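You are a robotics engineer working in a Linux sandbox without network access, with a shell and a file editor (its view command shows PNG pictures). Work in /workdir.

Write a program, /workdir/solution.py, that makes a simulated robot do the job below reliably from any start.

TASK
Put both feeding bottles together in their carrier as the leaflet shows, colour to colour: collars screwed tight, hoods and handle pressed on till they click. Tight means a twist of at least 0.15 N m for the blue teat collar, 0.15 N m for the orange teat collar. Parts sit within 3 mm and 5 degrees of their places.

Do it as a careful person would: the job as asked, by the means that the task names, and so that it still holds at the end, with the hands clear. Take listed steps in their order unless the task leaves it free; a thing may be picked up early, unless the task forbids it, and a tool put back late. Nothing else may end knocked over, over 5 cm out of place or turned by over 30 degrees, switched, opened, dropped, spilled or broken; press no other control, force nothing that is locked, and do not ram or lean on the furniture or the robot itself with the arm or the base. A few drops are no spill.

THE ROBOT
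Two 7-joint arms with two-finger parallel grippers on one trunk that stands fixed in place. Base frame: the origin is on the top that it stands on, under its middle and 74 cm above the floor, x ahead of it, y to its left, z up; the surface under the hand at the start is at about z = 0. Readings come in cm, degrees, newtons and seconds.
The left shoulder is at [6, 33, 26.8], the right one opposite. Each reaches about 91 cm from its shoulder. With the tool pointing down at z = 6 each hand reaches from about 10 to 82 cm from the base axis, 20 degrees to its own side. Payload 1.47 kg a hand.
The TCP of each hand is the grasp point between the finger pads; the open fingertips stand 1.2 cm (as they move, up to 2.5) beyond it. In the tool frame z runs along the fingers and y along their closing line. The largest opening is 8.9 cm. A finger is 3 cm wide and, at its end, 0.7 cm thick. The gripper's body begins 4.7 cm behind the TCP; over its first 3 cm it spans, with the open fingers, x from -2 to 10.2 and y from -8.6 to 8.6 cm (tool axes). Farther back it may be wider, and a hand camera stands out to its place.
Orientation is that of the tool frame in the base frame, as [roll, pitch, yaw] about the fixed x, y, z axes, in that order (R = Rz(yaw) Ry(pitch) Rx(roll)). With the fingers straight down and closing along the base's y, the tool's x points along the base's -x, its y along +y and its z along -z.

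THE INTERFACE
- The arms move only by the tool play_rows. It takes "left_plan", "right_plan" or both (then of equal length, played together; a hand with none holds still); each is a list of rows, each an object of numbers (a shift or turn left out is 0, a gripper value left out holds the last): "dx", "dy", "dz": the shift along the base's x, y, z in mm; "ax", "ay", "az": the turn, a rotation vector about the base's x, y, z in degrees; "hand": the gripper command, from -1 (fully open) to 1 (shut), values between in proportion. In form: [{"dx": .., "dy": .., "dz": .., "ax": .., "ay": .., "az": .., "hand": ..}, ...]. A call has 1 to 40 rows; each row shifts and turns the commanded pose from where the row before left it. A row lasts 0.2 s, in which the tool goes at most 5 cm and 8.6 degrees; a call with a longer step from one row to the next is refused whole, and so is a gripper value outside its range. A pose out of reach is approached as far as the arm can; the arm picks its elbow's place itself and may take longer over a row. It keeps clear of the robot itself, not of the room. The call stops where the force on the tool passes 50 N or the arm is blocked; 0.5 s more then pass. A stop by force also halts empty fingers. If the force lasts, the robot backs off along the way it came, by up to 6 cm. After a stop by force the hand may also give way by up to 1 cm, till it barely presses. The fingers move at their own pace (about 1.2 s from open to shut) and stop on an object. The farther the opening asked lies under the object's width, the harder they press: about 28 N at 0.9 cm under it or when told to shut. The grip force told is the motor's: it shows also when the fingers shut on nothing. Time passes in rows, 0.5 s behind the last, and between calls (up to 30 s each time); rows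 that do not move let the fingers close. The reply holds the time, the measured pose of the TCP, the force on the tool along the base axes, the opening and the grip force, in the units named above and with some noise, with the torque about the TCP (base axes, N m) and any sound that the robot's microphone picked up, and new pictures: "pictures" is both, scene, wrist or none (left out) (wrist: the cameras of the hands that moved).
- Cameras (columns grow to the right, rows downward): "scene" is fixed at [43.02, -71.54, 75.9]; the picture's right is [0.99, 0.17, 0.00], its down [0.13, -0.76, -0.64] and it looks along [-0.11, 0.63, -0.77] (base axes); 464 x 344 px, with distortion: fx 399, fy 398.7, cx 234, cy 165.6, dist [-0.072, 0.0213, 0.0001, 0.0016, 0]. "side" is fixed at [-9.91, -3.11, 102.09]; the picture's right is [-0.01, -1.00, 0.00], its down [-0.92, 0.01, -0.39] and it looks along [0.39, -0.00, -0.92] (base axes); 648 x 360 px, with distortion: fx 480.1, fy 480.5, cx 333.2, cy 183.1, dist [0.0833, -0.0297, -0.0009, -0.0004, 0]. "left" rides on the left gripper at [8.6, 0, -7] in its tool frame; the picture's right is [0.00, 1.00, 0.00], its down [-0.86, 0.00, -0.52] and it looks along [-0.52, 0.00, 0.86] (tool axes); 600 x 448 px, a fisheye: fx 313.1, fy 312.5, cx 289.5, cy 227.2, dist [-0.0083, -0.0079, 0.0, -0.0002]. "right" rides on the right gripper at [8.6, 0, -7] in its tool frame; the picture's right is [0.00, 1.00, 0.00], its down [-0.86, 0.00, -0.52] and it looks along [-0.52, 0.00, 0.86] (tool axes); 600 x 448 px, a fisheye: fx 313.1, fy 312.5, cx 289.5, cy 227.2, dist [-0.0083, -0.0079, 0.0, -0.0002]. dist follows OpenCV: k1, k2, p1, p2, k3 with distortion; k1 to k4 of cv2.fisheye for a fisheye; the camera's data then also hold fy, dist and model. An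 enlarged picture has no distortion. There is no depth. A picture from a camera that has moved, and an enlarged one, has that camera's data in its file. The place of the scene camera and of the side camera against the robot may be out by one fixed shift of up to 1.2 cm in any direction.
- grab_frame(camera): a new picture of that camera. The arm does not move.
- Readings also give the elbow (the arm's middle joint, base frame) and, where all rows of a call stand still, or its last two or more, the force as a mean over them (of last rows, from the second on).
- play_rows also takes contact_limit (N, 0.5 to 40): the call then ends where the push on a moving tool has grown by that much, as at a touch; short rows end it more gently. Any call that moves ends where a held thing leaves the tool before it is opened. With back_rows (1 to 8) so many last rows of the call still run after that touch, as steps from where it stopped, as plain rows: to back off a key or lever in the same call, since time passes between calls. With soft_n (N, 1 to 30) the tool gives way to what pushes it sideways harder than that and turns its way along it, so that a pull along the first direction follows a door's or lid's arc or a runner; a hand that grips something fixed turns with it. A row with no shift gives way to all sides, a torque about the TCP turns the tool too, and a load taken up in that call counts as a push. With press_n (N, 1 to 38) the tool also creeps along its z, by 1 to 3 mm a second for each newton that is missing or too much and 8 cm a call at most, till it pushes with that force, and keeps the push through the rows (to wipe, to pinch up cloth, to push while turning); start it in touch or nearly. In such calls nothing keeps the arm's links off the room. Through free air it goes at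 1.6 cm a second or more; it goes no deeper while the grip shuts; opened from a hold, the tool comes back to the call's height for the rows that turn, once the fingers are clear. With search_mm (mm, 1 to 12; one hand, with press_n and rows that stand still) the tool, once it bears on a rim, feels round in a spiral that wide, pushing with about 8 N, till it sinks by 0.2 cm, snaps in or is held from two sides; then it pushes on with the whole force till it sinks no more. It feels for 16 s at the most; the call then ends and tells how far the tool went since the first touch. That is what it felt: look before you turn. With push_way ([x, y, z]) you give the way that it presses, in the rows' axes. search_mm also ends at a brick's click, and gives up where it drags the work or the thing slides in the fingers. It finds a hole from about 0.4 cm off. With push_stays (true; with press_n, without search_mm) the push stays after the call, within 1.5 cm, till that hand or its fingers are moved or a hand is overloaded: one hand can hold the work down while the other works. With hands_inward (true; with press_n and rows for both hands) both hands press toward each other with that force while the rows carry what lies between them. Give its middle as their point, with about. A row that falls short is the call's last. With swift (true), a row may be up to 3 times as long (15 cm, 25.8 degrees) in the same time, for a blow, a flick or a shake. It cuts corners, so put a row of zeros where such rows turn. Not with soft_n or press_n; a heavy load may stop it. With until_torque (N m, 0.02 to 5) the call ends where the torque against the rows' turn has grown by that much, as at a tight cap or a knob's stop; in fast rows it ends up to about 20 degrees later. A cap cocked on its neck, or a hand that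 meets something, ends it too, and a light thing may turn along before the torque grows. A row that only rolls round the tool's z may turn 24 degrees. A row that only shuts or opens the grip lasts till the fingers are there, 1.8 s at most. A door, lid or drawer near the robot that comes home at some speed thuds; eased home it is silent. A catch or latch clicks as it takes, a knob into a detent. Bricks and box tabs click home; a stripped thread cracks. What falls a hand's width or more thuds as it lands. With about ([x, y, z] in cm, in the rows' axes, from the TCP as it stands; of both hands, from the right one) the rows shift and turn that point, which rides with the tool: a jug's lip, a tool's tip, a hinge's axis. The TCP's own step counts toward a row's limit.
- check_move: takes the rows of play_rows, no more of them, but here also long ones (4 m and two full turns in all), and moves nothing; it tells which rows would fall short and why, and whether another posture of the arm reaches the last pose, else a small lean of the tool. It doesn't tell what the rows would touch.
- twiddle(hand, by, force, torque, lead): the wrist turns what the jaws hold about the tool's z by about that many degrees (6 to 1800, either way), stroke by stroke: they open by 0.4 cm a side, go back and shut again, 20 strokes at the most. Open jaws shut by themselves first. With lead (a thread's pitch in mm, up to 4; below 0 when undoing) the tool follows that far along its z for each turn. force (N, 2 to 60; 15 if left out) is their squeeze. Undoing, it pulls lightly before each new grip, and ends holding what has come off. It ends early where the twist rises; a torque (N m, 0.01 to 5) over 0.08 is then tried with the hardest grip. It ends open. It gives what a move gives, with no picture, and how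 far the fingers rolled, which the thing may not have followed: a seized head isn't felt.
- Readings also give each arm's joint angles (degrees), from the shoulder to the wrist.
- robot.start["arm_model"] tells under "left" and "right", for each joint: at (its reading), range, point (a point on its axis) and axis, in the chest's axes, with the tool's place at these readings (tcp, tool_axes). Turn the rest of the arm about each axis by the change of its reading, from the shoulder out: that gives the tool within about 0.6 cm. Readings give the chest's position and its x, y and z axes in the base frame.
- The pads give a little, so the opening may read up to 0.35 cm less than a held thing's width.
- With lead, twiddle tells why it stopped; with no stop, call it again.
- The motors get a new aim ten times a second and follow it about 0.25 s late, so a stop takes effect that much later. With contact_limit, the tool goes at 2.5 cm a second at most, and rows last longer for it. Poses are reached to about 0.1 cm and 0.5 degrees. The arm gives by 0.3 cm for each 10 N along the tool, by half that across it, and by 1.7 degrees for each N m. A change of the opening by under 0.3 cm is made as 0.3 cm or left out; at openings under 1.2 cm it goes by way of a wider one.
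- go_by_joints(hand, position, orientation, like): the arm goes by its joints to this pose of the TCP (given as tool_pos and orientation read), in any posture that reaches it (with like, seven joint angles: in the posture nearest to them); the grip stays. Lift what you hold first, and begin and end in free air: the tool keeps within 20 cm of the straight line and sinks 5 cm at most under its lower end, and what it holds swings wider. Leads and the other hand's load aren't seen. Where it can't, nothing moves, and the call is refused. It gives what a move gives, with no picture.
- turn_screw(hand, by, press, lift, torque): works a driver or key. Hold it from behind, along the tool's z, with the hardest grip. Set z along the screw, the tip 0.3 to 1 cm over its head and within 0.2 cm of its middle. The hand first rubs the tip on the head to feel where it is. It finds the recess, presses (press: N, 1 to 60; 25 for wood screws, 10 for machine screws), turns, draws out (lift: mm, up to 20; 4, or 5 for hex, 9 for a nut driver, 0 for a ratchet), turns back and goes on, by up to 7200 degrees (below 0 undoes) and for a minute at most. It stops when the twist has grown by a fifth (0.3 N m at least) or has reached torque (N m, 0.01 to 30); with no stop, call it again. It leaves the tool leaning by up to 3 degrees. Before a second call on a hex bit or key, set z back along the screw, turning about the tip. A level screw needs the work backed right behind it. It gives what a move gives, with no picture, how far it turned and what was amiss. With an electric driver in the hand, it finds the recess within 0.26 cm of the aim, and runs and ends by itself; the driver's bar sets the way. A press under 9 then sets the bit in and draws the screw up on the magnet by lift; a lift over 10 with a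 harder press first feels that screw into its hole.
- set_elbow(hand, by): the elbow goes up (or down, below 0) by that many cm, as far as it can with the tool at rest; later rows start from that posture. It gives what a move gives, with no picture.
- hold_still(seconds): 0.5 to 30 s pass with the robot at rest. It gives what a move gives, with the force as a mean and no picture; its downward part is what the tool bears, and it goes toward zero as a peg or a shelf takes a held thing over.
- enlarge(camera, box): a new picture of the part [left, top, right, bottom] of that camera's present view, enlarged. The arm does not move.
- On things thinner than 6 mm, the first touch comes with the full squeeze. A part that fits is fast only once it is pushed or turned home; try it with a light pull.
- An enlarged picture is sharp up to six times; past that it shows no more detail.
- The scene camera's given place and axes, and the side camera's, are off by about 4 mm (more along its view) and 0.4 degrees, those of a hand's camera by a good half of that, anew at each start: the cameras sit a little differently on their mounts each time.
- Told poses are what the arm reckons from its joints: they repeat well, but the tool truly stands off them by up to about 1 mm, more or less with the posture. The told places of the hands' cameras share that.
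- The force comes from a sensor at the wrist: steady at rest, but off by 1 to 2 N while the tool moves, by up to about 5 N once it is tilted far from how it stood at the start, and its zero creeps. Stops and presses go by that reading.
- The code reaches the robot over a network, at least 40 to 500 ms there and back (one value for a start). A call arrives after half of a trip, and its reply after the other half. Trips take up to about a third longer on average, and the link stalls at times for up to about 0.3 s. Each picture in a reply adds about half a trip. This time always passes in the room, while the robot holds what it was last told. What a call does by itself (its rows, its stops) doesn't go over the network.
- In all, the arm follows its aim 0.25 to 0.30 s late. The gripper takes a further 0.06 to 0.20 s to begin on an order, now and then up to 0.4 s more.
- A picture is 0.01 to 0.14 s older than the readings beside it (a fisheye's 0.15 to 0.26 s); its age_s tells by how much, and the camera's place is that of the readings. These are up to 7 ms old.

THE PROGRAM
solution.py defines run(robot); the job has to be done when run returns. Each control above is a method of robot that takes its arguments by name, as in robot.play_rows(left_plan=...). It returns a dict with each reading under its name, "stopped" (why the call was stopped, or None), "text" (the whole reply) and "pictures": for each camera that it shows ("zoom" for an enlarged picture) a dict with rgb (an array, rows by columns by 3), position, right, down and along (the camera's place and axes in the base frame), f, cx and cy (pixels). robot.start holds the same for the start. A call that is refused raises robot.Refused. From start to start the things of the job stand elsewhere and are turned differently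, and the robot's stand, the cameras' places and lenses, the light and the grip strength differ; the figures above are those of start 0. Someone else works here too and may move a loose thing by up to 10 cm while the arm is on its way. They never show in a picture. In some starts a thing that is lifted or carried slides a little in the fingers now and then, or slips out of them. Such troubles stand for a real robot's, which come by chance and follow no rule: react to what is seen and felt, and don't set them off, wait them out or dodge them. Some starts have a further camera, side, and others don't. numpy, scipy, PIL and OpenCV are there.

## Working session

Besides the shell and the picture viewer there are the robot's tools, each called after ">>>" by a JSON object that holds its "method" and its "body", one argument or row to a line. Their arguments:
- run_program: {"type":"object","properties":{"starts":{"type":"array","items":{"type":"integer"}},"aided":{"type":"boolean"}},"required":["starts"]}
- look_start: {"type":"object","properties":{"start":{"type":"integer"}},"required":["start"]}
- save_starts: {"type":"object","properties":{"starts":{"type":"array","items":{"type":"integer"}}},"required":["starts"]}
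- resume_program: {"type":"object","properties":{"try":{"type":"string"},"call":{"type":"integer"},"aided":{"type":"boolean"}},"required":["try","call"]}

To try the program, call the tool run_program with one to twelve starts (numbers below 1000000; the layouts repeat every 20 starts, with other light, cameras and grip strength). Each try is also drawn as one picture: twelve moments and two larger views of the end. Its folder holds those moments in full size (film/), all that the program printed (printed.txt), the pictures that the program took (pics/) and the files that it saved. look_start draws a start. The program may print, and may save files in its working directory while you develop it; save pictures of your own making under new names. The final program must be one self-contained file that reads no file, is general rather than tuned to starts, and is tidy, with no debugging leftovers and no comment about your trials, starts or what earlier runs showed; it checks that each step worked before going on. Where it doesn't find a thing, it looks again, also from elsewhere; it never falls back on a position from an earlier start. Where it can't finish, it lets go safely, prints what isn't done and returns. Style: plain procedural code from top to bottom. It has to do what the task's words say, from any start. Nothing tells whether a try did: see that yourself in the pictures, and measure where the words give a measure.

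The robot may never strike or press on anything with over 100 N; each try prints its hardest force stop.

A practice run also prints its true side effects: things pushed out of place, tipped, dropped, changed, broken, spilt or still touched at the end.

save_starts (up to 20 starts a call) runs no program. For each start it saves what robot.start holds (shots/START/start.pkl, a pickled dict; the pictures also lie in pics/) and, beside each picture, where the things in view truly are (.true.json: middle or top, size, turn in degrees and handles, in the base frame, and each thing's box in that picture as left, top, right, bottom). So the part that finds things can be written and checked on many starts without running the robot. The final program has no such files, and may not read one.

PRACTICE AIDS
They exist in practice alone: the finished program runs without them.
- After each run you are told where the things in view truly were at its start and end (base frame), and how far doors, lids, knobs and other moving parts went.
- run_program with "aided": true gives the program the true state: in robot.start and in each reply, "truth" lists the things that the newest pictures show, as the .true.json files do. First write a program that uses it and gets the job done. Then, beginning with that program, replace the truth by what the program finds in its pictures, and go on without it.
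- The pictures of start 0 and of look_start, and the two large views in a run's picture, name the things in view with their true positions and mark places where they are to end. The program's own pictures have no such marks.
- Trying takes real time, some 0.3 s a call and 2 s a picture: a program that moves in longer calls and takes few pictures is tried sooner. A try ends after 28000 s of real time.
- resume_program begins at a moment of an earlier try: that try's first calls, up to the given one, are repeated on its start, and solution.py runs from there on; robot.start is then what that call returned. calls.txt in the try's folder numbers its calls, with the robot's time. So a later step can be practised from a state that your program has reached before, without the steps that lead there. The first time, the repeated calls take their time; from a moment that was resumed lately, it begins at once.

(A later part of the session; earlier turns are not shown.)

```bash
cd /workdir && cat src/e_find.py src/f_work.py; cat dev/probe.py dev/vis.py tmp/v3.py
```

```text
# ---------------------------------------------------------------- finding things

def stack_of(job, colour):
    """The parts already in the carrier: those of one bottle, or all."""
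    return [t for t in job.things.values() if t.seated and colour in (t.bottle, None)]


def bodies_near(job, point, without=()):
    """The known bodies that may hide a thing at this point."""
    things = [t for t in job.things.values() if t.pose is not None and t not in without]
    return [body for t in things if np.linalg.norm((t.pose[0] - point)[:2]) < 16
            for body in bodies_at(model_of(t.kind), t.pose)]


def socket_of(job, colour):
    return compose(job.things["carrier"].pose, upright({"blue": 1, "orange": -1, None: 0}[colour] * SOCKET_OFFSET, 0, 0))[0]


def set_carrier(job, pose):
    """Take a new pose for the carrier, which looks the same from both ends, and move its parts along."""
    carrier = job.things["carrier"]
    blue_end = job.blue_end if stack_of(job, None) else np.array([0.02, 1, 0])
    carrier.pose = (pose[0], pose[1] if pose[1][:, 0] @ blue_end > 0 else turn(UP, 180) @ pose[1])
    job.blue_end = carrier.pose[1][:, 0]
    for part in stack_of(job, None):
        part.pose = upright(*socket_of(job, part.bottle)[:2], part.pose[0][2])


def pick_out(job, views, wanted, fallen):
    """Give each wanted thing the place in these views that looks most like it and is not taken."""
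    rivals = [t for t in job.things.values() if t.pose is not None and t.grip is None]
    offers = []
    for kind, colour in {(t.kind, t.colour) for t in wanted}:
        for view in views:
            for score, pose in spot(view, kind, colour, fallen):
                offers.append((score - 0.005 * np.linalg.norm((pose[0] - view["eye"])[:2]), kind, colour, pose))
    for score, kind, colour, pose in sorted(offers, key=lambda offer: -offer[0]):
        thing = next((t for t in wanted if t.pose is None and (t.kind, t.colour) == (kind, colour)), None)
        middle = middle_of(kind, pose)
        if thing is None or score < 0.5:
            continue
        if all(t.colour != colour or np.linalg.norm(middle - middle_of(t.kind, t.pose)) > 3.6 for t in rivals):
            thing.pose = pose
            rivals.append(thing)
            if kind == "carrier":
                set_carrier(job, pose)
            for holder, place in holder_of(kind, pose):
                job.fixtures = np.vstack([job.fixtures, posts_of(holder, place)])


def overlook(point, azimuth, height=33):
    """A tool pose from which the camera has this point of the table well in view."""
    frame = tool_frame(azimuth, -10)
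    return np.array([point[0], point[1], height]) + 3 * frame[:, 0] * (1, 1, 0), frame


def hand_near(point):
    return "left" if point[1] > 0 else "right"


def survey(job):
    """Look at both halves of the table and find every thing on it."""
    for hand in SIDES:
        pose = tool_pose(job, hand)
        move(job, hand, shifted(pose, UP * max(0, 33 - pose[0][2])))
    for hand in sorted(SIDES, key=lambda h: SIDES[h] * tool_pose(job, h)[0][1]):
        cross_over(job, hand, overlook((28, 28 * SIDES[hand]), 0, 35), FULL_OPENING)
    views = [look(job, hand) for hand in SIDES]
    job.fixtures = np.vstack([job.fixtures, room_limits(views)])
    pick_out(job, views, list(job.things.values()), False)
    for thing in job.things.values():
        if thing.pose is None:
            relocate(job, thing)
    for kind in ("vent", "teat"):
        blue, orange = job.things["blue " + kind], job.things["orange " + kind]
        blue.pose, orange.pose = sorted((blue.pose, orange.pose), key=lambda pose: -pose[0][1])


def relocate(job, thing, near=None, hand=None):
    """Search for a thing that is not where it was: first round that place, then over the whole table."""
    thing.pose = None
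    stations = [(None, (x, y), azimuth) for x, y, azimuth in (
        (28, 28, 0), (28, -28, 0), (33, 4, -60), (33, -4, 60), (30, 48, 30), (30, -48, -30), (42, 30, 90),
        (42, -30, -90), (24, 14, -130), (24, -14, 130))]
    if near is not None:
        stations.sort(key=lambda station: np.linalg.norm(station[1] - near[:2]))
        hand = hand or hand_near(near)
        offset = near - shoulder_of(job, hand)
        point = shoulder_of(job, hand) + turn(UP, heading(offset))[:, 0] * np.clip(np.hypot(*offset[:2]), 24, 62)
        stations = [(hand, point, heading(offset) + roll) for roll in (0, -100 * SIDES[hand])] + stations
    for looker, point, azimuth in stations:
        looker = looker or (hand if hand and held_by(job, hand) else hand_near(point))
        travel(job, looker, overlook(point, azimuth, 31))
        pick_out(job, [look(job, looker)], [thing], thing.kind != "carrier")
        if thing.pose is not None:
            return
    raise Unfinished(f"the {thing.name} is nowhere to be seen")


def locate_part(job, view, part):
    """Correct a loose part's pose from a close view. Returns whether it is there."""
    others = bodies_near(job, part.pose[0], [part])
    pose, support = settle_on_edges(view, part.kind, part.pose, 1.3, others)
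    if support < 0.4 or likeness(view, part.kind, part.colour, pose, support) < 0.5:
        return False
    part.pose = pose
    return True


def locate_carrier(job, view):
    """Correct the pose of the carrier and all in it from a close view. Returns whether it is there."""
    carrier, parts = job.things["carrier"], stack_of(job, None)
    model = model_of("carrier") + [(t.kind, compose(inverse(carrier.pose), t.pose)) for t in parts]
    others = bodies_near(job, carrier.pose[0], parts + [carrier])
    pose = slide_onto_edges(view, model, carrier.pose, shift_grid(1.2, 0.08), others)[0]
    pose, support = fit_pose(view, model, pose, [0.5, 0.5, 0, 0, 0, 4], others, reaches=(6, 4, 3, 2, 2))
    if support < 0.45:
        return False
    set_carrier(job, pose)
    return True


def locate_stack(job, view, colour):
    """Correct the place of one bottle and the parts on it, which have some play in the carrier."""
    parts = stack_of(job, colour)
    base = parts[0].pose
    model = [(t.kind, compose(inverse(base), t.pose)) for t in parts]
    pose, support = fit_pose(view, model, base, [0.1, 0.1, 0, 0, 0, 0], bodies_near(job, base[0], parts))
    for part in parts:
        part.pose = shifted(part.pose, pose[0] - base[0])
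    return support


def calibrate(job, hand):
    """Learn how a hand's camera sits, by looking at the carrier from two sides and two heights."""
    carrier = job.things["carrier"]
    for _ in range(4):
        centre, views = carrier.pose[0], []
        bearing = heading(centre - shoulder_of(job, hand))
        for roll, height in ((85, 22), (85, 11), (-85, 11), (-85, 22)):
            tool = centre + UP * height, tool_frame(bearing + SIDES[hand] * roll, 0)
            if height > 15 or pose_costs(job, hand, [tool], FULL_OPENING, obstacles(job))[0][0] < 10:
                travel(job, hand, tool, FULL_OPENING)
                views.append(look(job, hand))
        mount, pose, agreement = fit_mount(views, carrier.pose)
        if agreement > 0.6:
            job.mounts[hand] = mount
            set_carrier(job, pose)
            return
        relocate(job, carrier, centre, hand)
    raise Unfinished(f"the {hand} camera could not be calibrated")


# ---------------------------------------------------------------- picking up and putting in

def grasp_pose(part, azimuth, lean):
    """The tool pose that takes a part with the pads on its axis and the fingers off the floor."""
    height, width, depth, _ = GRIPS[part.kind]
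    frame = tool_frame(azimuth, lean)
    corner = np.array([1.55 * np.clip(lean / 45, -1, 1), 0, finger_reach(width)])
    drop = (1.55 - abs(corner[0])) * abs(frame[2, 0])
    return on_axis(part.pose, height) - UP * (depth - drop) - frame @ corner, frame


def choose_grasp(job, part):
    """The hand, azimuth and lean that take a part most easily."""
    ways = [(azimuth, lean) for azimuth in range(0, 360, 15) for lean in (0, -15, 15, -25, 25, -35, 35)]
    tools = [grasp_pose(part, *way) for way in ways]
    posts = obstacles(job, [part.name])
    posts = posts[np.linalg.norm(posts[:, :2] - part.pose[0][:2], axis=1) > 1.6]
    options = []
    for hand in SIDES:
        if np.linalg.norm(part.pose[0] - shoulder_of(job, hand)) < 72:
            costs = pose_costs(job, hand, tools, GRIPS[part.kind][1] + 2.4, posts)[0]
            now = heading(tool_pose(job, hand)[1][:, 1]) + 90
            for cost, (azimuth, lean) in zip(costs, ways):
                cost += 0.6 * (lean != 0) + (lean / 25) ** 2 + 0.3 * abs(wrap(azimuth - now)) / 90
                cost += 8 * (hand != hand_near(part.pose[0])) + failure_cost(part, hand, azimuth, lean)
                options.append((cost, hand, azimuth, lean))
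    if not options or min(options)[0] > 60:
        raise Unfinished(f"the {part.name} lies where it cannot be taken")
    return min(options)[1:]


def failure_cost(part, hand, azimuth, lean):
    """A price on ways that are like those which did not work."""
    return sum(4 for h, a, b in part.failures if h == hand and abs(wrap(azimuth - a)) < 50 and abs(lean - b) < 12)


def rise(job, hand, height):
    move(job, hand, shifted(tool_pose(job, hand), UP * height))


def ease_down(job, hand, goal, limit):
    """Go gently to a pose. Returns whether the hand met something on the way."""
    return move(job, hand, goal, 0.4, contact_limit=limit) is not None


def still_holds(job, hand, part):
    """Whether a part is still between the fingers; if so, its pose follows the hand."""
    if opening(job, hand) < part.held_width - 0.5:
        return False
    part.pose = compose(tool_pose(job, hand), part.grip)
    return True


def seen_grip(view, part, guess, others):
    """The pose of a held part in the tool's frame as a picture shows it, and how well its edges agree."""
    tool, model = view["tool"], model_of(part.kind)
    start = compose(tool, guess)
    pivot = on_axis(start, GRIPS[part.kind][0])
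    shifts = shift_grid(1.4, 0.07, tool[1][:, 0], tool[1][:, 2])
    shifts = shifts[np.abs(shifts @ tool[1][:, 0]) < 0.8]
    tilted = [moved(start, np.radians([0, 0, 0, 0, tilt, 0]), pivot, tool[1]) for tilt in (0, -4, 4, -9, 9, -15, 15)]
    slid = max((slide_onto_edges(view, model, pose, shifts, others) for pose in tilted), key=lambda fit: fit[1])[0]
    fits = [fit_pose(view, model, pose, [0.3, 0.08, 0.5, 0.4, 3, 0.4], others, tool[1], pivot) for pose in (start, slid)]
    pose, support = fits[fits[1][1] > fits[0][1] + 0.08]
    return compose(inverse(tool), pose), support


def measure_grip(job, view, part):
    """Follow a part that has slid in the fingers since it was last seen there."""
    seen, support = seen_grip(view, part, part.seen, [])
    slid = max(np.linalg.norm(on_axis(seen, h) - on_axis(part.seen, h)) for h in (0, SHAPES[part.kind]["height"]))
    if support > 0.35 and slid > 0.15:
        part.grip, part.seen = compose(compose(seen, inverse(part.seen)), part.grip), seen
    part.pose = compose(view["tool"], part.grip)
    return slid, support


def fetch(job, part):
    """One attempt to pick up a part. Returns the hand that holds it, or None."""
    hand, azimuth, lean = choose_grasp(job, part)
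    _, width, _, squeeze = GRIPS[part.kind]
    planned = part.pose[0]
    grasp = grasp_pose(part, azimuth, lean)
    above = UP * (posts_of(part.kind, part.pose)[:, 2].max() + 5 - grasp[0][2])
    part.failures.append((hand, azimuth, lean))
    if not travel(job, hand, shifted(grasp, above), width + 2.4):
        return None
    for stage in ("above", "around"):
        if not locate_part(job, look(job, hand), part):
            relocate(job, part, part.pose[0], hand)
        if part.pose is None or np.linalg.norm(part.pose[0] - planned) > 1.5:
            part.failures.pop()
            return None
        grasp = grasp_pose(part, azimuth, lean)
        if stage == "above":
            move(job, hand, shifted(grasp, above - UP * 1.2))
        if stage == "above" or np.linalg.norm(grasp[0] - tool_pose(job, hand)[0]) > 0.13:
            if ease_down(job, hand, grasp, 5) or not arrived(job, hand, grasp):
                rise(job, hand, above[2])
                return None
    set_opening(job, hand, width - squeeze)
    if not width - 0.42 < opening(job, hand) < width + 0.35 or job.reply[hand + "_grasp_force"] < 2:
        set_opening(job, hand, width + 2.4)
        rise(job, hand, above[2])
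        return None
    view = look(job, hand)
    grip = compose(inverse(view["tool"]), part.pose)
    part.hand, part.held_width, part.grip = hand, opening(job, hand), shifted(grip, -EYE[1] * grip[0][1])
    part.seen = seen_grip(view, part, part.grip, holder_of(part.kind, part.pose))[0]
    part.failures.pop()
    move(job, hand, shifted(tool_pose(job, hand), UP * 2), 1.0)
    return hand


def seat_of(job, part):
    """Where a part's foot first comes to rest in the set."""
    below = stack_of(job, part.bottle) if part.bottle else []
    centre = below[0].pose[0] if below else socket_of(job, part.bottle)
    return np.array([centre[0], centre[1], ENTRIES[part.kind][1]])


def placing_pose(part, foot, azimuth):
    """The tool pose at this azimuth that holds a part upright with its foot at this point."""
    frame = frame_along(part.grip[1][:, 2]).T
    frame = turn(UP, azimuth - heading(frame[:, 1]) - 90) @ frame
    return foot - frame @ part.grip[0], frame


def choose_placing(job, hand, part):
    """The azimuth at which a part is best put in: easy for the arm, and with the seat in view."""
    foot, azimuths = seat_of(job, part), np.arange(0, 360, 10)
    posts = obstacles(job)
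    posts = posts[np.linalg.norm(posts[:, :2] - foot[:2], axis=1) > 1]
    costs = pose_costs(job, hand, [placing_pose(part, foot, a) for a in azimuths], part.held_width + 1.5, posts)[0]
    for colour in {"blue", "orange"} - {part.bottle}:
        costs += 3 * np.maximum(np.cos(np.radians(azimuths - heading(socket_of(job, colour) - foot))), 0) ** 2
    costs += 0.3 * np.abs(wrap(azimuths - heading(tool_pose(job, hand)[1][:, 1]) - 90)) / 90
    costs += [failure_cost(part, hand, azimuth, 90) for azimuth in azimuths]
    return float(azimuths[costs.argmin()])


def aim(job, hand, part):
    """Hold a part just over its seat, as close pictures show both. Returns the azimuth, or None."""
    azimuth = None
    for _ in range(8):
        if azimuth is None:
            azimuth = choose_placing(job, hand, part)
            over = placing_pose(part, seat_of(job, part) * (1, 1, 0) + UP * (ENTRIES[part.kind][0] + 2.2), azimuth)
            if not travel(job, hand, over):
                part.failures.append((hand, azimuth, 90))
                azimuth = None
        if not still_holds(job, hand, part):
            return None
        if azimuth is None:
            continue
        view = look(job, hand)
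        measure_grip(job, view, part)
        if not locate_carrier(job, view):
            relocate(job, job.things["carrier"], job.things["carrier"].pose[0], hand)
< truncated lines 315-458 >
...ur)[0]
    park(job, OTHER[holder])
    park(job, holder)
    job.parked.discard(holder)
    back = hold_pose(bottle.pose[0], azimuth, lean, 7)
    high = shifted(back, UP * 20)
    joints = solve_postures(job, holder, high[0][None], high[1][None])[0][0]
    try:
        job.reply = job.robot.go_by_joints(hand=holder, position=high[0].tolist(), orientation=[180, lean, wrap(azimuth)],
                                           like=joints.tolist())
    except job.robot.Refused:
        cross_over(job, holder, high)
    set_opening(job, holder, 7.6)
    move(job, holder, back)
    view = look(job, holder)
    if not arrived(job, holder, back) or not locate_carrier(job, view):
        return False
    locate_stack(job, view, colour)
    move(job, holder, hold_pose(bottle.pose[0], azimuth, lean, 4.5), 2)
    grip = hold_pose(bottle.pose[0], azimuth, lean)
    if ease_down(job, holder, grip, 7) or not arrived(job, holder, grip):
        return False
    set_opening(job, holder, 0)
    return abs(opening(job, holder) - 5.1) < 0.3


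def leave_hold(job, holder):
    set_opening(job, holder, 7.6)
    tool = tool_pose(job, holder)
    move(job, holder, shifted(tool, -7 * tool[1][:, 2]), 2)
    rise(job, holder, 18)


def twist_tight(job, hand, holder, collar, azimuth):
    """Turn a collar on its held bottle till the twist is well over what is asked. Returns the twist."""
    width = GRIPS["collar"][1]
    job.parked.add(holder)
    centre = over_stack(job, hand, collar.bottle, 21, azimuth, width + 1.7)
    job.parked.discard(holder)
    grasp = centre + UP * (SEATS["collar"] + 0.5 + finger_reach(width)), tool_frame(azimuth, 0)
    twist = 0
    for _ in range(14):
        if ease_down(job, hand, grasp, 6):
            break
        zero = job.reply[hand + "_torque"][2]
        set_opening(job, hand, 0)
        turned, felt = 0, False
        while turned < 35 and twist < TIGHT_TORQUE:
            if felt:
                play(job, hand, [{"az": -1.2}, {}, {}])
            else:
                felt = play(job, hand, roll_rows(turned - 40, 1.6), until_torque=0.12) is not None
            turned = wrap(azimuth - heading(tool_pose(job, hand)[1][:, 0]))
            twist = job.reply[hand + "_torque"][2] - zero
        set_opening(job, hand, width + 1.7)
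        if twist >= TIGHT_TORQUE:
            break
        move(job, hand, shifted(grasp, UP * 0.4))
    rise(job, hand, 10)
    return twist


def tighten(job, collar):
    (holder, azimuth, lean, start), _ = choose_hold(job, collar.bottle)
    twist = take_hold(job, holder, collar.bottle, azimuth, lean) and twist_tight(job, OTHER[holder], holder, collar, start)
    park(job, OTHER[holder])
    leave_hold(job, holder)
    if twist < TIGHT_TORQUE:
        raise Unfinished(f"the {collar.name} is not tight")


def press_home(job, hand, part):
    """Press on a part's top with the shut fingers till it clicks."""
    top = part.pose[0][2] + SHAPES[part.kind]["height"] + finger_reach(0)
    azimuth = heading(tool_pose(job, hand)[1][:, 1]) + 90
    centre = over_stack(job, hand, part.bottle, top + 3.5, azimuth, 6)
    set_opening(job, hand, 0)
    ease_down(job, hand, (centre + UP * (top - 1.5), tool_frame(azimuth, 0)), 4)
    clicks = job.clicks
    for force in (10, 16, 22, 28):
        play(job, hand, [{}] * 6, press_n=force)
        if job.clicks > clicks:
            break
    rise(job, hand, 5)
    part.pose = upright(*centre[:2], SEATS[part.kind])


# ---------------------------------------------------------------- the job

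def new_job(robot):
    things = [("carrier", "carrier", "white", None), ("handle", "handle", "white", None)]
    for bottle in ("blue", "orange"):
        for kind in ("bottle", "vent", "teat", "collar", "hood"):
            things.append((f"{bottle} {kind}", kind, {"vent": "green", "teat": "tan"}.get(kind, bottle), bottle))
    things = {name: SimpleNamespace(name=name, kind=kind, colour=colour, bottle=bottle, pose=None, seated=False,
                                    hand=None, grip=None, failures=[]) for name, kind, colour, bottle in things}
    return SimpleNamespace(robot=robot, start=robot.start, reply=robot.start, things=things, parked=set(), clicks=0,
                           fixtures=np.array(ROBOT_POSTS, float), table_colours={}, blue_end=None,
                           mounts={hand: HOME for hand in SIDES})


def run(robot):
    job = new_job(robot)
    steps = ["blue bottle", "orange bottle", "orange vent", "blue vent", "blue teat", "orange teat",
             "blue collar", "orange collar", "blue hood", "orange hood", "handle"]
    try:
        survey(job)
        for hand in ("right", "left"):
            calibrate(job, hand)
        while steps:
            part = job.things[steps[0]]
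            hand = fit_part(job, part)
            if part.kind == "collar":
                run_down(job, hand, part)
                tighten(job, part)
            elif part.kind in ("hood", "handle"):
                press_home(job, hand, part)
            steps.pop(0)
    except Unfinished as reason:
        print(f"Stopped: {reason}. Not done: {', '.join(steps)}.")
    for hand in SIDES:
        park(job, hand)


# ======== dev probe (not part of the final program)
import pickle as _pk, sys as _sys, time as _tm
np.set_printoptions(precision=2, suppress=True, linewidth=220)
_LOG = []
_REC = []
def _log(*a):
    _LOG.append(' '.join(str(x) for x in a))
class _Spy:
    def __init__(self, robot):
        self._r = robot; self.start = robot.start; self.Refused = robot.Refused; self.n = 0; self.truth = robot.start.get('truth')
        _REC.append(('start', {}, robot.start))
    def __getattr__(self, name):
        def call(**k):
            self.n += 1
            try:
                r = getattr(self._r, name)(**k)
            except self._r.Refused as e:
                _REC.append((name, k, str(e))); _log('  #%d %s REFUSED %s' % (self.n, name, e)); raise
            _REC.append((name, k, r))
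            if r.get('truth') and r.get('pictures'): self.truth = r['truth']
            h = k.get('hand') or ('left' if 'left_plan' in k else 'right')
            if h + '_tool_pos' in r:
                ex = {q: v for q, v in r.items() if not q.startswith(('left_', 'right_', 'chest', 'pictures', 'text', 'time_s', 'stopped', 'truth', 'left joints', 'right joints'))}
                opt = {q: v for q, v in k.items() if not q.endswith('_plan') and q not in ('hand', 'position', 'orientation', 'like')}
                _log('  #%d t%.0f %s%s n%d %s p%s o%s F%s Tz%.2f w%.2f/%.0f J%s %s %s' % (self.n, r['time_s'], h[0], '' if name == 'play_rows' else ' ' + name, len(k.get(h + '_plan', [])), opt or '', r[h + '_tool_pos'], r[h + '_orientation'][1:], np.round(r.get(h + '_mean force', r[h + '_ft_force']), 1).tolist(), r[h + '_torque'][2], r[h + '_grip_width'], r[h + '_grasp_force'], [int(x) for x in r[h + '_joint angles']], 'STOP ' + r['stopped'][:110] if r['stopped'] else '', ex or ''))
            return r
        return call
def _fmt(x):
    if isinstance(x, tuple) and len(x) == 2 and isinstance(x[1], np.ndarray) and x[1].shape == (3, 3):
        return '<%s l%.1f h%.0f>' % (x[0], lean_of(x), heading(x[1][:, 2] if 1 < lean_of(x) < 179 else x[1][:, 0]))
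    if isinstance(x, SimpleNamespace): return getattr(x, 'name', '')
    if isinstance(x, dict): return ''
    if isinstance(x, (tuple, list)): return '(' + ','.join(_fmt(y) for y in x[:4]) + ')'
    if isinstance(x, (float, np.floating)): return '%.2f' % x
    if isinstance(x, np.ndarray): return str(x) if x.size < 9 else 'arr'
    return str(x)
def _trace(name, enter=False):
    f = globals().get(name)
    if f is None: return
    def g(*a, **k):
        s = '%s(%s)' % (name, ' '.join(filter(None, (_fmt(x) for x in a))))
        if enter: _log('>>', s)
        try:
            r = f(*a, **k)
        except Exception as e:
            _log('!!', s, repr(e)); raise
        if not enter or r is not None: _log('<<' if enter else ' =', s[:150], '->', _fmt(r))
        return r
    globals()[name] = g
for _n in 'survey calibrate fetch put_in fit_part run_down take_hold twist_tight aim tighten press_home relocate inspect'.split(): _trace(_n, True)
for _n in 'fit_mount locate_part locate_carrier locate_stack measure_grip measure_seat choose_grasp choose_placing choose_hold'.split(): _trace(_n)
_run = run
def run(robot):
    t0 = _tm.time()
    try:
        _run(_Spy(robot))
    finally:
        _log('real %.0f cpu %.0f' % (_tm.time() - t0, _tm.process_time()))
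        if '_OFFLINE' not in globals():
            open('log.txt', 'w').write('\n'.join(_LOG) + '\n'); _pk.dump(_REC, open('rec.pkl', 'wb'))
import sys,glob,pickle,time; sys.path.insert(0,'/workdir/dev')
import numpy as np,cv2
np.set_printoptions(precision=2,suppress=True,linewidth=200)
def load_src(G,files=None):
    for f in sorted(glob.glob('/workdir/src/*.py')): exec(compile(open(f).read(),f,'exec'),G)
load_src(globals())
NOMOUNT=(np.zeros(3),np.eye(3))
def view_of(f,mount=NOMOUNT,ref=None):
    p=pickle.load(open(f,'rb')) if isinstance(f,str) else f
    t=p['tool']; t=(t[0],t[1].as_matrix() if hasattr(t[1],'as_matrix') else t[1])
    v=make_view(p,table_colour(p['rgb']) if ref is None else ref,mount,t,p['w']); v['p']=p; return v
def draw(view,items,size=400,pad=12,label=''):
    P=[];C=[]
    for kind,pose,others in items:
        pts,tan=model_edges(view,model_of(kind) if isinstance(kind,str) else kind,pose,others)
        if not len(pts): continue
        g,f,_=measure_edges(view,pts,tan,2); P.append(project(view,pts)); C.append(f&(abs(g)<1))
    if not P: return np.zeros((size,size,3),np.uint8)
    P=np.concatenate(P);C=np.concatenate(C); c=(P.min(0)+P.max(0))/2; s=size/((P.max(0)-P.min(0)).max()+2*pad)
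    M=np.array([[s,0,size/2-s*c[0]],[0,s,size/2-s*c[1]]]); im=cv2.warpAffine(cv2.convertScaleAbs(view['p']['rgb'][:,:,::-1],alpha=1.3),M,(size,size),flags=cv2.INTER_CUBIC)
    for q,ok in zip(P*s+M[:,2],C): cv2.circle(im,tuple((q*8).round().astype(int)),8,(0,255,0) if ok else (0,0,255),-1,cv2.LINE_AA,3)
    cv2.putText(im,label,(3,13),0,0.45,(0,255,255),1); return im
def sheet(ims,cols,f='/workdir/tmp/m.png'):
    ims=list(ims)
    while len(ims)%cols: ims.append(ims[0]*0)
    cv2.imwrite(f,np.vstack([np.hstack(ims[i:i+cols]) for i in range(0,len(ims),cols)]))
KIND={'feeding bottle':'bottle','vent tube':'vent','teat':'teat','teat collar':'collar','bottle hood':'hood','carrier handle':'handle','bottle carrier':'carrier'}
def true_pose(t):
    k=KIND.get(t['name'].replace('blue ','').replace('orange ',''))
    return k,(np.array([*t['centre'][:2],t['foot_top_z'][0]],float),turn(UP,t['yaw']) if k=='carrier' else EYE)

def colour_of(t):
    n=t['name']; k=true_pose(t)[0]
    return 'blue' if n.startswith('blue') else 'orange' if n.startswith('orange') else {'vent':'green','teat':'tan'}.get(k,'white')
def rec_of(run): return pickle.load(open(f'/workdir/runs/{run}/rec.pkl','rb'))
def tool_of(r,h): return np.array(r[h+'_tool_pos']),Rotation.from_euler('xyz',r[h+'_orientation'],degrees=True).as_matrix()
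def views_of(run,mounts=None):
    out=[];ref={}
    for n,(name,k,r) in enumerate(rec_of(run)):
        if name=='start' or isinstance(r,str): continue
        for h,p in r.get('pictures',{}).items():
            if h in SIDES:
                ref.setdefault(h,table_colour(p['rgb'])); v=make_view(p,ref[h],(mounts or {}).get(h,HOME),tool_of(r,h),r[h+'_grip_width']); v.update(p=p,hand=h,n=n,truth=r.get('truth')); out.append(v)
    return out
def pic(run,ns,cols=3,s=1.0,f='/workdir/tmp/m.png'):
    R=rec_of(run); ims=[]
    for n in ns:
        for h,p in R[n][2]['pictures'].items():
            im=cv2.resize(cv2.convertScaleAbs(p['rgb'][:,:,::-1],alpha=1.25),None,fx=s,fy=s,interpolation=cv2.INTER_AREA if s<1 else cv2.INTER_CUBIC); cv2.putText(im,f'{run} #{n} {h}',(4,14),0,0.45,(0,255,255),1); ims.append(im)
    sheet(ims,cols,f)
def maskpic(v):
    C=dict(wood=(40,60,90),tray=(70,70,70),white=(255,255,255),green=(0,255,0),tan=(120,220,255),orange=(0,100,255),blue=(255,80,0)); im=np.zeros(v['tones'].shape,np.uint8)
    for k,c in C.items(): im[v['masks'][k]>0]=c
    return im
import json
def old_views(run):
    out=[];ref={}
    for f in sorted(glob.glob(f'/workdir/runs/{run}/pics/*.json')):
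        h=f[:-5].split('_')[-1]
        if h not in SIDES or '/000_' in f: continue
        p={k:(np.array(x) if isinstance(x,list) else x) for k,x in json.load(open(f)).items()}; p['rgb']=cv2.imread(f[:-4]+'png')[:,:,::-1].copy()
        ax=np.array([p['right'],p['down'],p['along']]).T; M=np.array([[0,1,0],[-.8563,0,-.5165],[-.5165,0,.8563]]).T; R=ax@M.T
        ref.setdefault(h,table_colour(p['rgb'])); v=make_view(p,ref[h],HOME,(p['position']-R@[8.63,0,-6.97],R),8.88); v.update(p=p,hand=h); out.append(v)
    return out
import sys; sys.path.insert(0,'/workdir/dev')
from vis import *
import kin
class R: pass
for s in map(int,sys.argv[1:]):
    V=old_views(f'013_start{s}')[:2]; r=R(); r.start=kin.start(s); job=new_job(r); t0=time.time()
    job.fixtures=np.vstack([job.fixtures,room_limits(V)]); pick_out(job,V,list(job.things.values()),False)
    T=[t for t in kin.things(s)+kin.things(s+20) if true_pose(t)[0]]
    err=[min(np.linalg.norm(true_pose(t)[1][0]-th.pose[0]) for t in T if (true_pose(t)[0],colour_of(t))==(th.kind,th.colour)) if th.pose is not None else -1 for th in job.things.values()]
    F=job.fixtures
    print(s,np.round(err,1),'%.1fs'%(time.time()-t0),'front',F[F[:,2]==2][:,0].min()-2,'sides',F[(F[:,2]==60)&(F[:,1]>0)][:,1].mean().round(),F[(F[:,2]==60)&(F[:,1]<0)][:,1].mean().round())
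    for kind in ("vent", "teat"):
        blue, orange = job.things["blue " + kind], job.things["orange " + kind]
        blue.pose, orange.pose = sorted((blue.pose, orange.pose), key=lambda pose: -pose[0][1])
    out=[]
    for n in ["blue bottle", "orange bottle", "orange vent", "blue vent", "blue teat", "orange teat","blue collar", "orange collar", "blue hood", "orange hood", "handle"]:
        p=job.things[n]; h,az,le=choose_grasp(job,p); g=grasp_pose(p,az,le); posts=obstacles(job,[n]); posts=posts[np.linalg.norm(posts[:,:2]-p.pose[0][:2],axis=1)>1.6]
        c,q=pose_costs(job,h,[g],GRIPS[p.kind][1]+2.4,posts); p.grip=compose(inverse(g),p.pose); p.held_width=GRIPS[p.kind][1]; p.hand=h
        a=choose_placing(job,h,p); f=seat_of(job,p); posts=obstacles(job); posts=posts[np.linalg.norm(posts[:,:2]-f[:2],axis=1)>1]
        c2,q2=pose_costs(job,h,[placing_pose(p,f,a)],p.held_width+1.5,posts); p.grip=None; p.seated=True; p.pose=upright(*f[:2],SEATS[p.kind])
        out.append(f'{n[0]}{p.kind[:3]}:{h[0]}{az}/{le} {c[0]:.1f}>{a:.0f} {c2[0]:.1f}')
        if p.kind=='collar':
            (hh,az,le,st),c=choose_hold(job,p.bottle); g=hold_pose(f,az,le); out.append(f'\n     HOLD {hh} {az} {le} st{st:.0f} c{c:.1f} {solve_postures(job,hh,g[0][None],g[1][None])[0][0].round()}\n    ')
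    print('    ',' '.join(out),'%.1fs'%(time.time()-t0))
```

```bash
cd /workdir && sed -n 155,310p src/f_work.py; cat dev/base.py dev/kin.py dev/mont.py
```

```text
            return None
        if azimuth is None:
            continue
        view = look(job, hand)
        measure_grip(job, view, part)
        if not locate_carrier(job, view):
            relocate(job, job.things["carrier"], job.things["carrier"].pose[0], hand)
            azimuth = None
            continue
        if part.kind not in ("bottle", "handle"):
            locate_stack(job, view, part.bottle)
        over = placing_pose(part, seat_of(job, part) * (1, 1, 0) + UP * (ENTRIES[part.kind][0] + 1.2), azimuth)
        off = np.linalg.norm((over[0] - view["tool"][0])[:2]) + 0.15 * lean_of(part.pose)
        move(job, hand, over, 1.0)
        if off < 0.4:
            return azimuth
    return None


def put_in(job, hand, part):
    """Lower a held part into its seat. Returns whether it has entered."""
    for _ in range(3):
        azimuth = aim(job, hand, part)
        if azimuth is None:
            return False
        ease_down(job, hand, placing_pose(part, seat_of(job, part) - UP * 0.15, azimuth), 4)
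        if still_holds(job, hand, part) and part.pose[0][2] > ENTRIES[part.kind][2]:
            play(job, hand, [{}] * 3, press_n=6, search_mm=3, push_way=[0, 0, -1])
        if not still_holds(job, hand, part):
            return False
        if part.pose[0][2] < ENTRIES[part.kind][2]:
            return True
        part.failures.append((hand, azimuth, 90))
    return False


def let_go(job, hand, part):
    set_opening(job, hand, part.held_width + 1.7)
    part.grip = None
    rise(job, hand, 3 + part.pose[0][2] + SHAPES[part.kind]["height"] + 2.5 - tool_pose(job, hand)[0][2])


def measure_seat(job, view, part):
    """The height of a seated part's foot as a picture shows it, or None if it does not stand there."""
    part.seated = False
    pose, part.pose = part.pose, None
    found = locate_carrier(job, view)
    if found and part.kind not in ("bottle", "handle"):
        locate_stack(job, view, part.bottle)
    model, others = model_of(part.kind), bodies_near(job, pose[0])
    pose = upright(*seat_of(job, part)[:2], pose[0][2])
    pose = slide_onto_edges(view, model, pose, np.outer(np.arange(-1.2, 1.2, 0.05), UP), others)[0]
    part.pose, support = fit_pose(view, model, pose, [0.05, 0.05, 0.5, 1, 1, 0], others)
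    part.seated = found and support > 0.35 and lean_of(part.pose) < 5 and part.pose[0][2] < ENTRIES[part.kind][2] + 0.1
    return part.seated, part.pose, support


def fit_part(job, part):
    """Bring a part from wherever it lies to its seat."""
    for _ in range(8):
        hand = fetch(job, part)
        if hand is None:
            continue
        entered = put_in(job, hand, part)
        if entered:
            let_go(job, hand, part)
            if measure_seat(job, look(job, hand), part)[0]:
                part.pose = upright(*part.pose[0][:2], part.pose[0][2] if part.kind in ("collar", "hood", "handle") else SEATS[part.kind])
                return hand
        elif still_holds(job, hand, part):
            raise Unfinished(f"the {part.name} does not go in")
        part.grip = None
        set_opening(job, hand, FULL_OPENING)
        relocate(job, part, part.pose[0], hand)
    raise Unfinished(f"the {part.name} could not be put in its place")


# ---------------------------------------------------------------- screwing and pressing

def over_stack(job, hand, colour, height, azimuth, width):
    """Bring an upright hand over a bottle or the handle, centred by a close look."""
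    for _ in range(4):
        centre = socket_of(job, colour) * (1, 1, 0)
        travel(job, hand, (centre + UP * height, tool_frame(azimuth, 0)), width)
        view = look(job, hand)
        if not locate_carrier(job, view):
            relocate(job, job.things["carrier"], job.things["carrier"].pose[0], hand)
            continue
        if colour:
            locate_stack(job, view, colour)
        found = (stack_of(job, colour)[0].pose[0] if colour else socket_of(job, None)) * (1, 1, 0)
        move(job, hand, (found + UP * (height - 0.8), tool_frame(azimuth, 0)), 1.0)
        if np.linalg.norm(found - centre) < 0.6:
            return found
    raise Unfinished("the carrier cannot be made out")


def roll_rows(degrees, pace):
    count = int(abs(degrees) / pace) + 1
    return [{"az": degrees / count}] * count


def run_down(job, hand, collar):
    """Turn a collar down its thread in long strokes, while the bottle stands free."""
    width = GRIPS["collar"][1]
    bearing = heading(collar.pose[0] - shoulder_of(job, hand))
    centre = over_stack(job, hand, collar.bottle, 20, bearing + 135, width + 1.7)
    level = collar.pose[0][2] + 0.45 + finger_reach(width)
    for stroke in range(3):
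        if ease_down(job, hand, (centre + UP * level, tool_pose(job, hand)[1]), 6):
            raise Unfinished(f"the fingers do not go round the {collar.name}")
        set_opening(job, hand, 0)
        sweep = 160 + SIDES[hand] * job.reply[hand + "_joint angles"][6]
        play(job, hand, roll_rows(-sweep, 15) + [{}], press_n=6)
        level = tool_pose(job, hand)[0][2]
        set_opening(job, hand, width + 1.7)
        rise(job, hand, 1.2)
        if stroke < 2:
            play(job, hand, roll_rows(160 - SIDES[hand] * job.reply[hand + "_joint angles"][6], 23) + [{}])
    rise(job, hand, 6)
    collar.pose = upright(*centre[:2], SEATS["collar"])


def hold_pose(centre, azimuth, lean, back=0):
    """The pose of a hand that holds a bottle from the side, or stands back from that."""
    frame = tool_frame(azimuth, lean)
    return centre * (1, 1, 0) + UP * 6.2 - (1.2 + back) * frame[:, 2], frame


def choose_hold(job, colour):
    """Which hand holds a bottle and how, and the azimuth at which the other one starts its strokes."""
    centre = stack_of(job, colour)[0].pose[0]
    posts = obstacles(job, ["carrier"] + [t.name for t in stack_of(job, colour)])
    ways = [(azimuth, lean) for azimuth in range(0, 360, 10) for lean in (-80, -75, -68)]
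    options = []
    for holder, side in SIDES.items():
        near, far = (pose_costs(job, holder, [hold_pose(centre, *way, back) for way in ways], 7.6, posts)[0] for back in (0, 7))
        bearing = heading(centre - shoulder_of(job, OTHER[holder]))
        for cost, (azimuth, lean) in zip(np.maximum(near, far), ways):
            rolls = [wrap(azimuth + start - bearing) for start in (40, 30, 20, 10, 0)]
            start = next((roll for roll in rolls if -130 < roll < 150), None)
            if start is not None and side * np.sin(np.radians(azimuth)) < 0.2:
                options.append((cost + ((lean + 77) / 8) ** 2 + 0.3 * rolls.index(start), holder, azimuth, lean, bearing + start))
    if min(options)[0] > 60:
        raise Unfinished(f"the {colour} bottle cannot be held")
    return min(options)[1:], min(options)[0]


def take_hold(job, holder, colour, azimuth, lean):
    """Grip a bottle from the side, between the carrier and its collar."""
    bottle = stack_of(job, colour)[0]
    park(job, OTHER[holder])
    park(job, holder)
    job.parked.discard(holder)
    back = hold_pose(bottle.pose[0], azimuth, lean, 7)
    high = shifted(back, UP * 20)
import numpy as np, cv2, pickle, time
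from scipy.spatial.transform import Rotation as Rot
def save(n,p): cv2.imwrite(n+'.png',p['rgb'][:,:,::-1]); pickle.dump(p,open(n+'.pkl','wb'))
def pose(r,h): return np.array(r[h+'_tool_pos']), Rot.from_euler('xyz',r[h+'_orientation'],degrees=True)
D=Rot.from_euler('xyz',[180,0,180],degrees=True)
def Rz(a): return Rot.from_euler('z',a,degrees=True)
def Ry(a): return Rot.from_euler('y',a,degrees=True)
def Rx(a): return Rot.from_euler('x',a,degrees=True)
class S: pass
def rows(r,h,p,R,v=45,hand=None):
    p0,R0=pose(r,h); d=(np.array(p)-p0)*10; w=(R*R0.inv()).as_rotvec(degrees=True)
    n=int(max(np.linalg.norm(d)/v,np.linalg.norm(w)/8))+1
    row=dict(dx=d[0]/n,dy=d[1]/n,dz=d[2]/n,ax=w[0]/n,ay=w[1]/n,az=w[2]/n)
    if hand is not None: row['hand']=hand
    return [row]*n+[{}]*2
def brief(r,h,tag=''):
    print(tag,'t=%.1f'%r['time_s'],h,r[h+'_tool_pos'],r[h+'_orientation'],'F',r.get(h+'_mean force',r[h+'_ft_force']),'T',r[h+'_torque'],'w',r[h+'_grip_width'],r[h+'_grasp_force'],'J',r[h+'_joint angles'],'STOP %s'%r['stopped'] if r['stopped'] else '', {k:v for k,v in r.items() if not k.startswith(('left_','right_','chest','pictures','text','time_s','stopped','truth','left joints','right joints'))} or '')
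def go(h,p,R=None,v=45,hand=None,**k):
    if R is None: R=pose(S.r,h)[1]
    S.r=S.robot.play_rows(**{h+'_plan':rows(S.r,h,p,R,v,hand)},**k); brief(S.r,h,'go'); return S.r
def project(p,X):
    d=np.asarray(X,float)-p['position']; c=np.stack([d@p['right'],d@p['down'],d@p['along']],-1)
    if p.get('model')=='fisheye':
        r=np.hypot(c[...,0],c[...,1])+1e-12; th=np.arctan2(r,c[...,2]); k=p['dist']
        s=th*(1+k[0]*th**2+k[1]*th**4+k[2]*th**6+k[3]*th**8)/r; x,y=c[...,0]*s,c[...,1]*s
    else:
        x,y=c[...,0]/c[...,2],c[...,1]/c[...,2]
        if 'dist' in p:
            k=p['dist']; r2=x*x+y*y; s=1+k[0]*r2+k[1]*r2**2+k[4]*r2**3
            x,y=x*s+2*k[2]*x*y+k[3]*(r2+2*x*x),y*s+k[2]*(r2+2*y*y)+2*k[3]*x*y
    return np.stack([p['cx']+p['f']*x,p['cy']+p.get('fy',p['f'])*y],-1)
def zoom(cam,X,rad,name):
    p=S.robot.grab_frame(camera=cam)['pictures'][cam]
    u=project(p,X); d=np.linalg.norm(np.array(X)-p['position']); s=rad/d*p['f']
    H,W=p['rgb'].shape[:2]
    b=[int(max(0,u[0]-s)),int(max(0,u[1]-s)),int(min(W,u[0]+s)),int(min(H,u[1]+s))]
    z=S.robot.enlarge(camera=cam,box=b)['pictures']['zoom']; save(name,z); save(name+'_full',p); return z
def look_pose(X,dist,yaw,pitch):
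    """tool pose so that camera looks at X from dist; pitch = tool tilt"""
    R=Rz(yaw)*Ry(pitch)*D
    al=R.apply([-0.5177,0,0.8556]); cam=np.array(X)-al*dist
    return cam-R.apply([8.55,0,-6.97]),R
def tip(w):
    s=(w-1.787)/11; return 1.2+5.5*np.sqrt(1-s*s)-4.204
def hv(w): return float(np.clip(1-2*w/8.88,-1,1))
def play(h,rows_,tag='play',**k):
    S.r=S.robot.play_rows(**{h+'_plan':rows_},**k); brief(S.r,h,tag); return S.r
def grip(h,w): return play(h,[{'hand':hv(w)},{},{}],'grip')
def truth(show=None):
    T={}
    for c in ('scene','side'):
        r=S.robot.grab_frame(camera=c)
        t=r['truth']; t=t['things'] if isinstance(t,dict) else t
        for x in t: T[(x['name'],tuple(x['centre']))]=x
    if show:
        for x in T.values():
            if any(s in x['name'] for s in show): print('   TRUE',{k:v for k,v in x.items() if k not in('box','size')})
    return list(T.values())
def lines(r): print('   |',' | '.join(l for l in r['text'].split('\n') if not l.startswith(('left_','right_','chest','time_s','left joints','right joints'))))
def tr(show):
    r=S.robot.grab_frame(camera='scene'); t=r['truth']
    print('   TRUE',[(x['name'][:13],x['centre'],x['yaw'],x['tilt'])+tuple((k,v) for k,v in x.items() if k not in('name','centre','size','yaw','tilt','foot_top_z','box')) for x in t if any(s in x['name'] for s in show)])
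def goto(h,p,R,**k):
    while True:
        rr=rows(S.r,h,p,R)
        if len(rr)<=40: return play(h,rr,'go',**k)
        play(h,rr[:30],'go')
def gj(h,p,R,like):
    try:
        S.r=S.robot.go_by_joints(hand=h,position=list(map(float,p)),orientation=list(R.as_euler('xyz',degrees=True)),like=list(map(float,like))); brief(S.r,h,'gj')
    except S.robot.Refused as e: print('REFUSED',e)
import sys; sys.path.insert(0,'/workdir/dev')
from base import *
import json
def rodr(a,t):
    K=np.array([[0,-a[2],a[1]],[a[2],0,-a[0]],[-a[1],a[0],0]]); return np.eye(3)+np.sin(t)*K+(1-np.cos(t))*K@K
def fk(m,q):
    R=np.eye(3); t=np.array([0,0,26.8]); P=[];A=[]
    for p,a,d in zip(np.array(m['point']),np.array(m['axis']),np.radians(np.array(q)-m['at'])):
        P.append(R@p+t); A.append(R@a); Q=rodr(a/np.linalg.norm(a),d); t=t+R@(p-Q@p); R=R@Q
    return R@np.array(m['tcp'])+t,R@np.array(m['tool_axes']).T,np.array(P),np.array(A)
def ik(m,p,R,q,it=100):
    q=np.array(q,float); lo,hi=np.array(m['range']).T
    for i in range(it):
        x,M,P,A=fk(m,q); e=np.r_[p-x,20*Rot.from_matrix(R@M.T).as_rotvec()]
        if np.linalg.norm(e)<0.02: return q
        J=np.vstack([np.cross(A,x-P).T,20*A.T]); w=np.ones(7)
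        for k in range(2):
            Jw=J*w; d=w*(Jw.T@np.linalg.solve(Jw@Jw.T+1*np.eye(6),e)); d=np.degrees(d)
            w[((q>=hi-3)&(d>0))|((q<=lo+3)&(d<0))]=0
        d*=min(1,20/(1e-9+np.abs(d).max())); q=np.clip(q+d,lo+3,hi-3)
    return None
def things(s):
    th={}
    for c in ['scene','side','left','right']:
        for t in json.load(open(f'/workdir/shots/{s}/pics/000_{c}.true.json'))['things']: th[(t['name'],tuple(t['centre']))]=t
    return list(th.values())
def start(s): return pickle.load(open(f'/workdir/shots/{s}/start.pkl','rb'))
import sys,cv2,numpy as np
out=sys.argv[1]; cols=int(sys.argv[2]); size=int(sys.argv[3]); ims=[]
for f in sys.argv[4:]:
    im=cv2.imread(f); s=size/max(im.shape[:2]); im=cv2.resize(im,None,fx=s,fy=s,interpolation=cv2.INTER_AREA if s<1 else cv2.INTER_CUBIC)
    ims.append((cv2.convertScaleAbs(im,alpha=1.35),f))
H=max(i.shape[0] for i,_ in ims); W=max(i.shape[1] for i,_ in ims); t=[]
for im,f in ims:
    c=np.zeros((H,W,3),np.uint8); c[:im.shape[0],:im.shape[1]]=im; cv2.putText(c,f.split('/')[-1][:-4],(4,14),0,0.45,(0,255,255),1); t.append(c)
while len(t)%cols: t.append(t[0]*0)
cv2.imwrite(out,np.vstack([np.hstack(t[i:i+cols]) for i in range(0,len(t),cols)]))
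```

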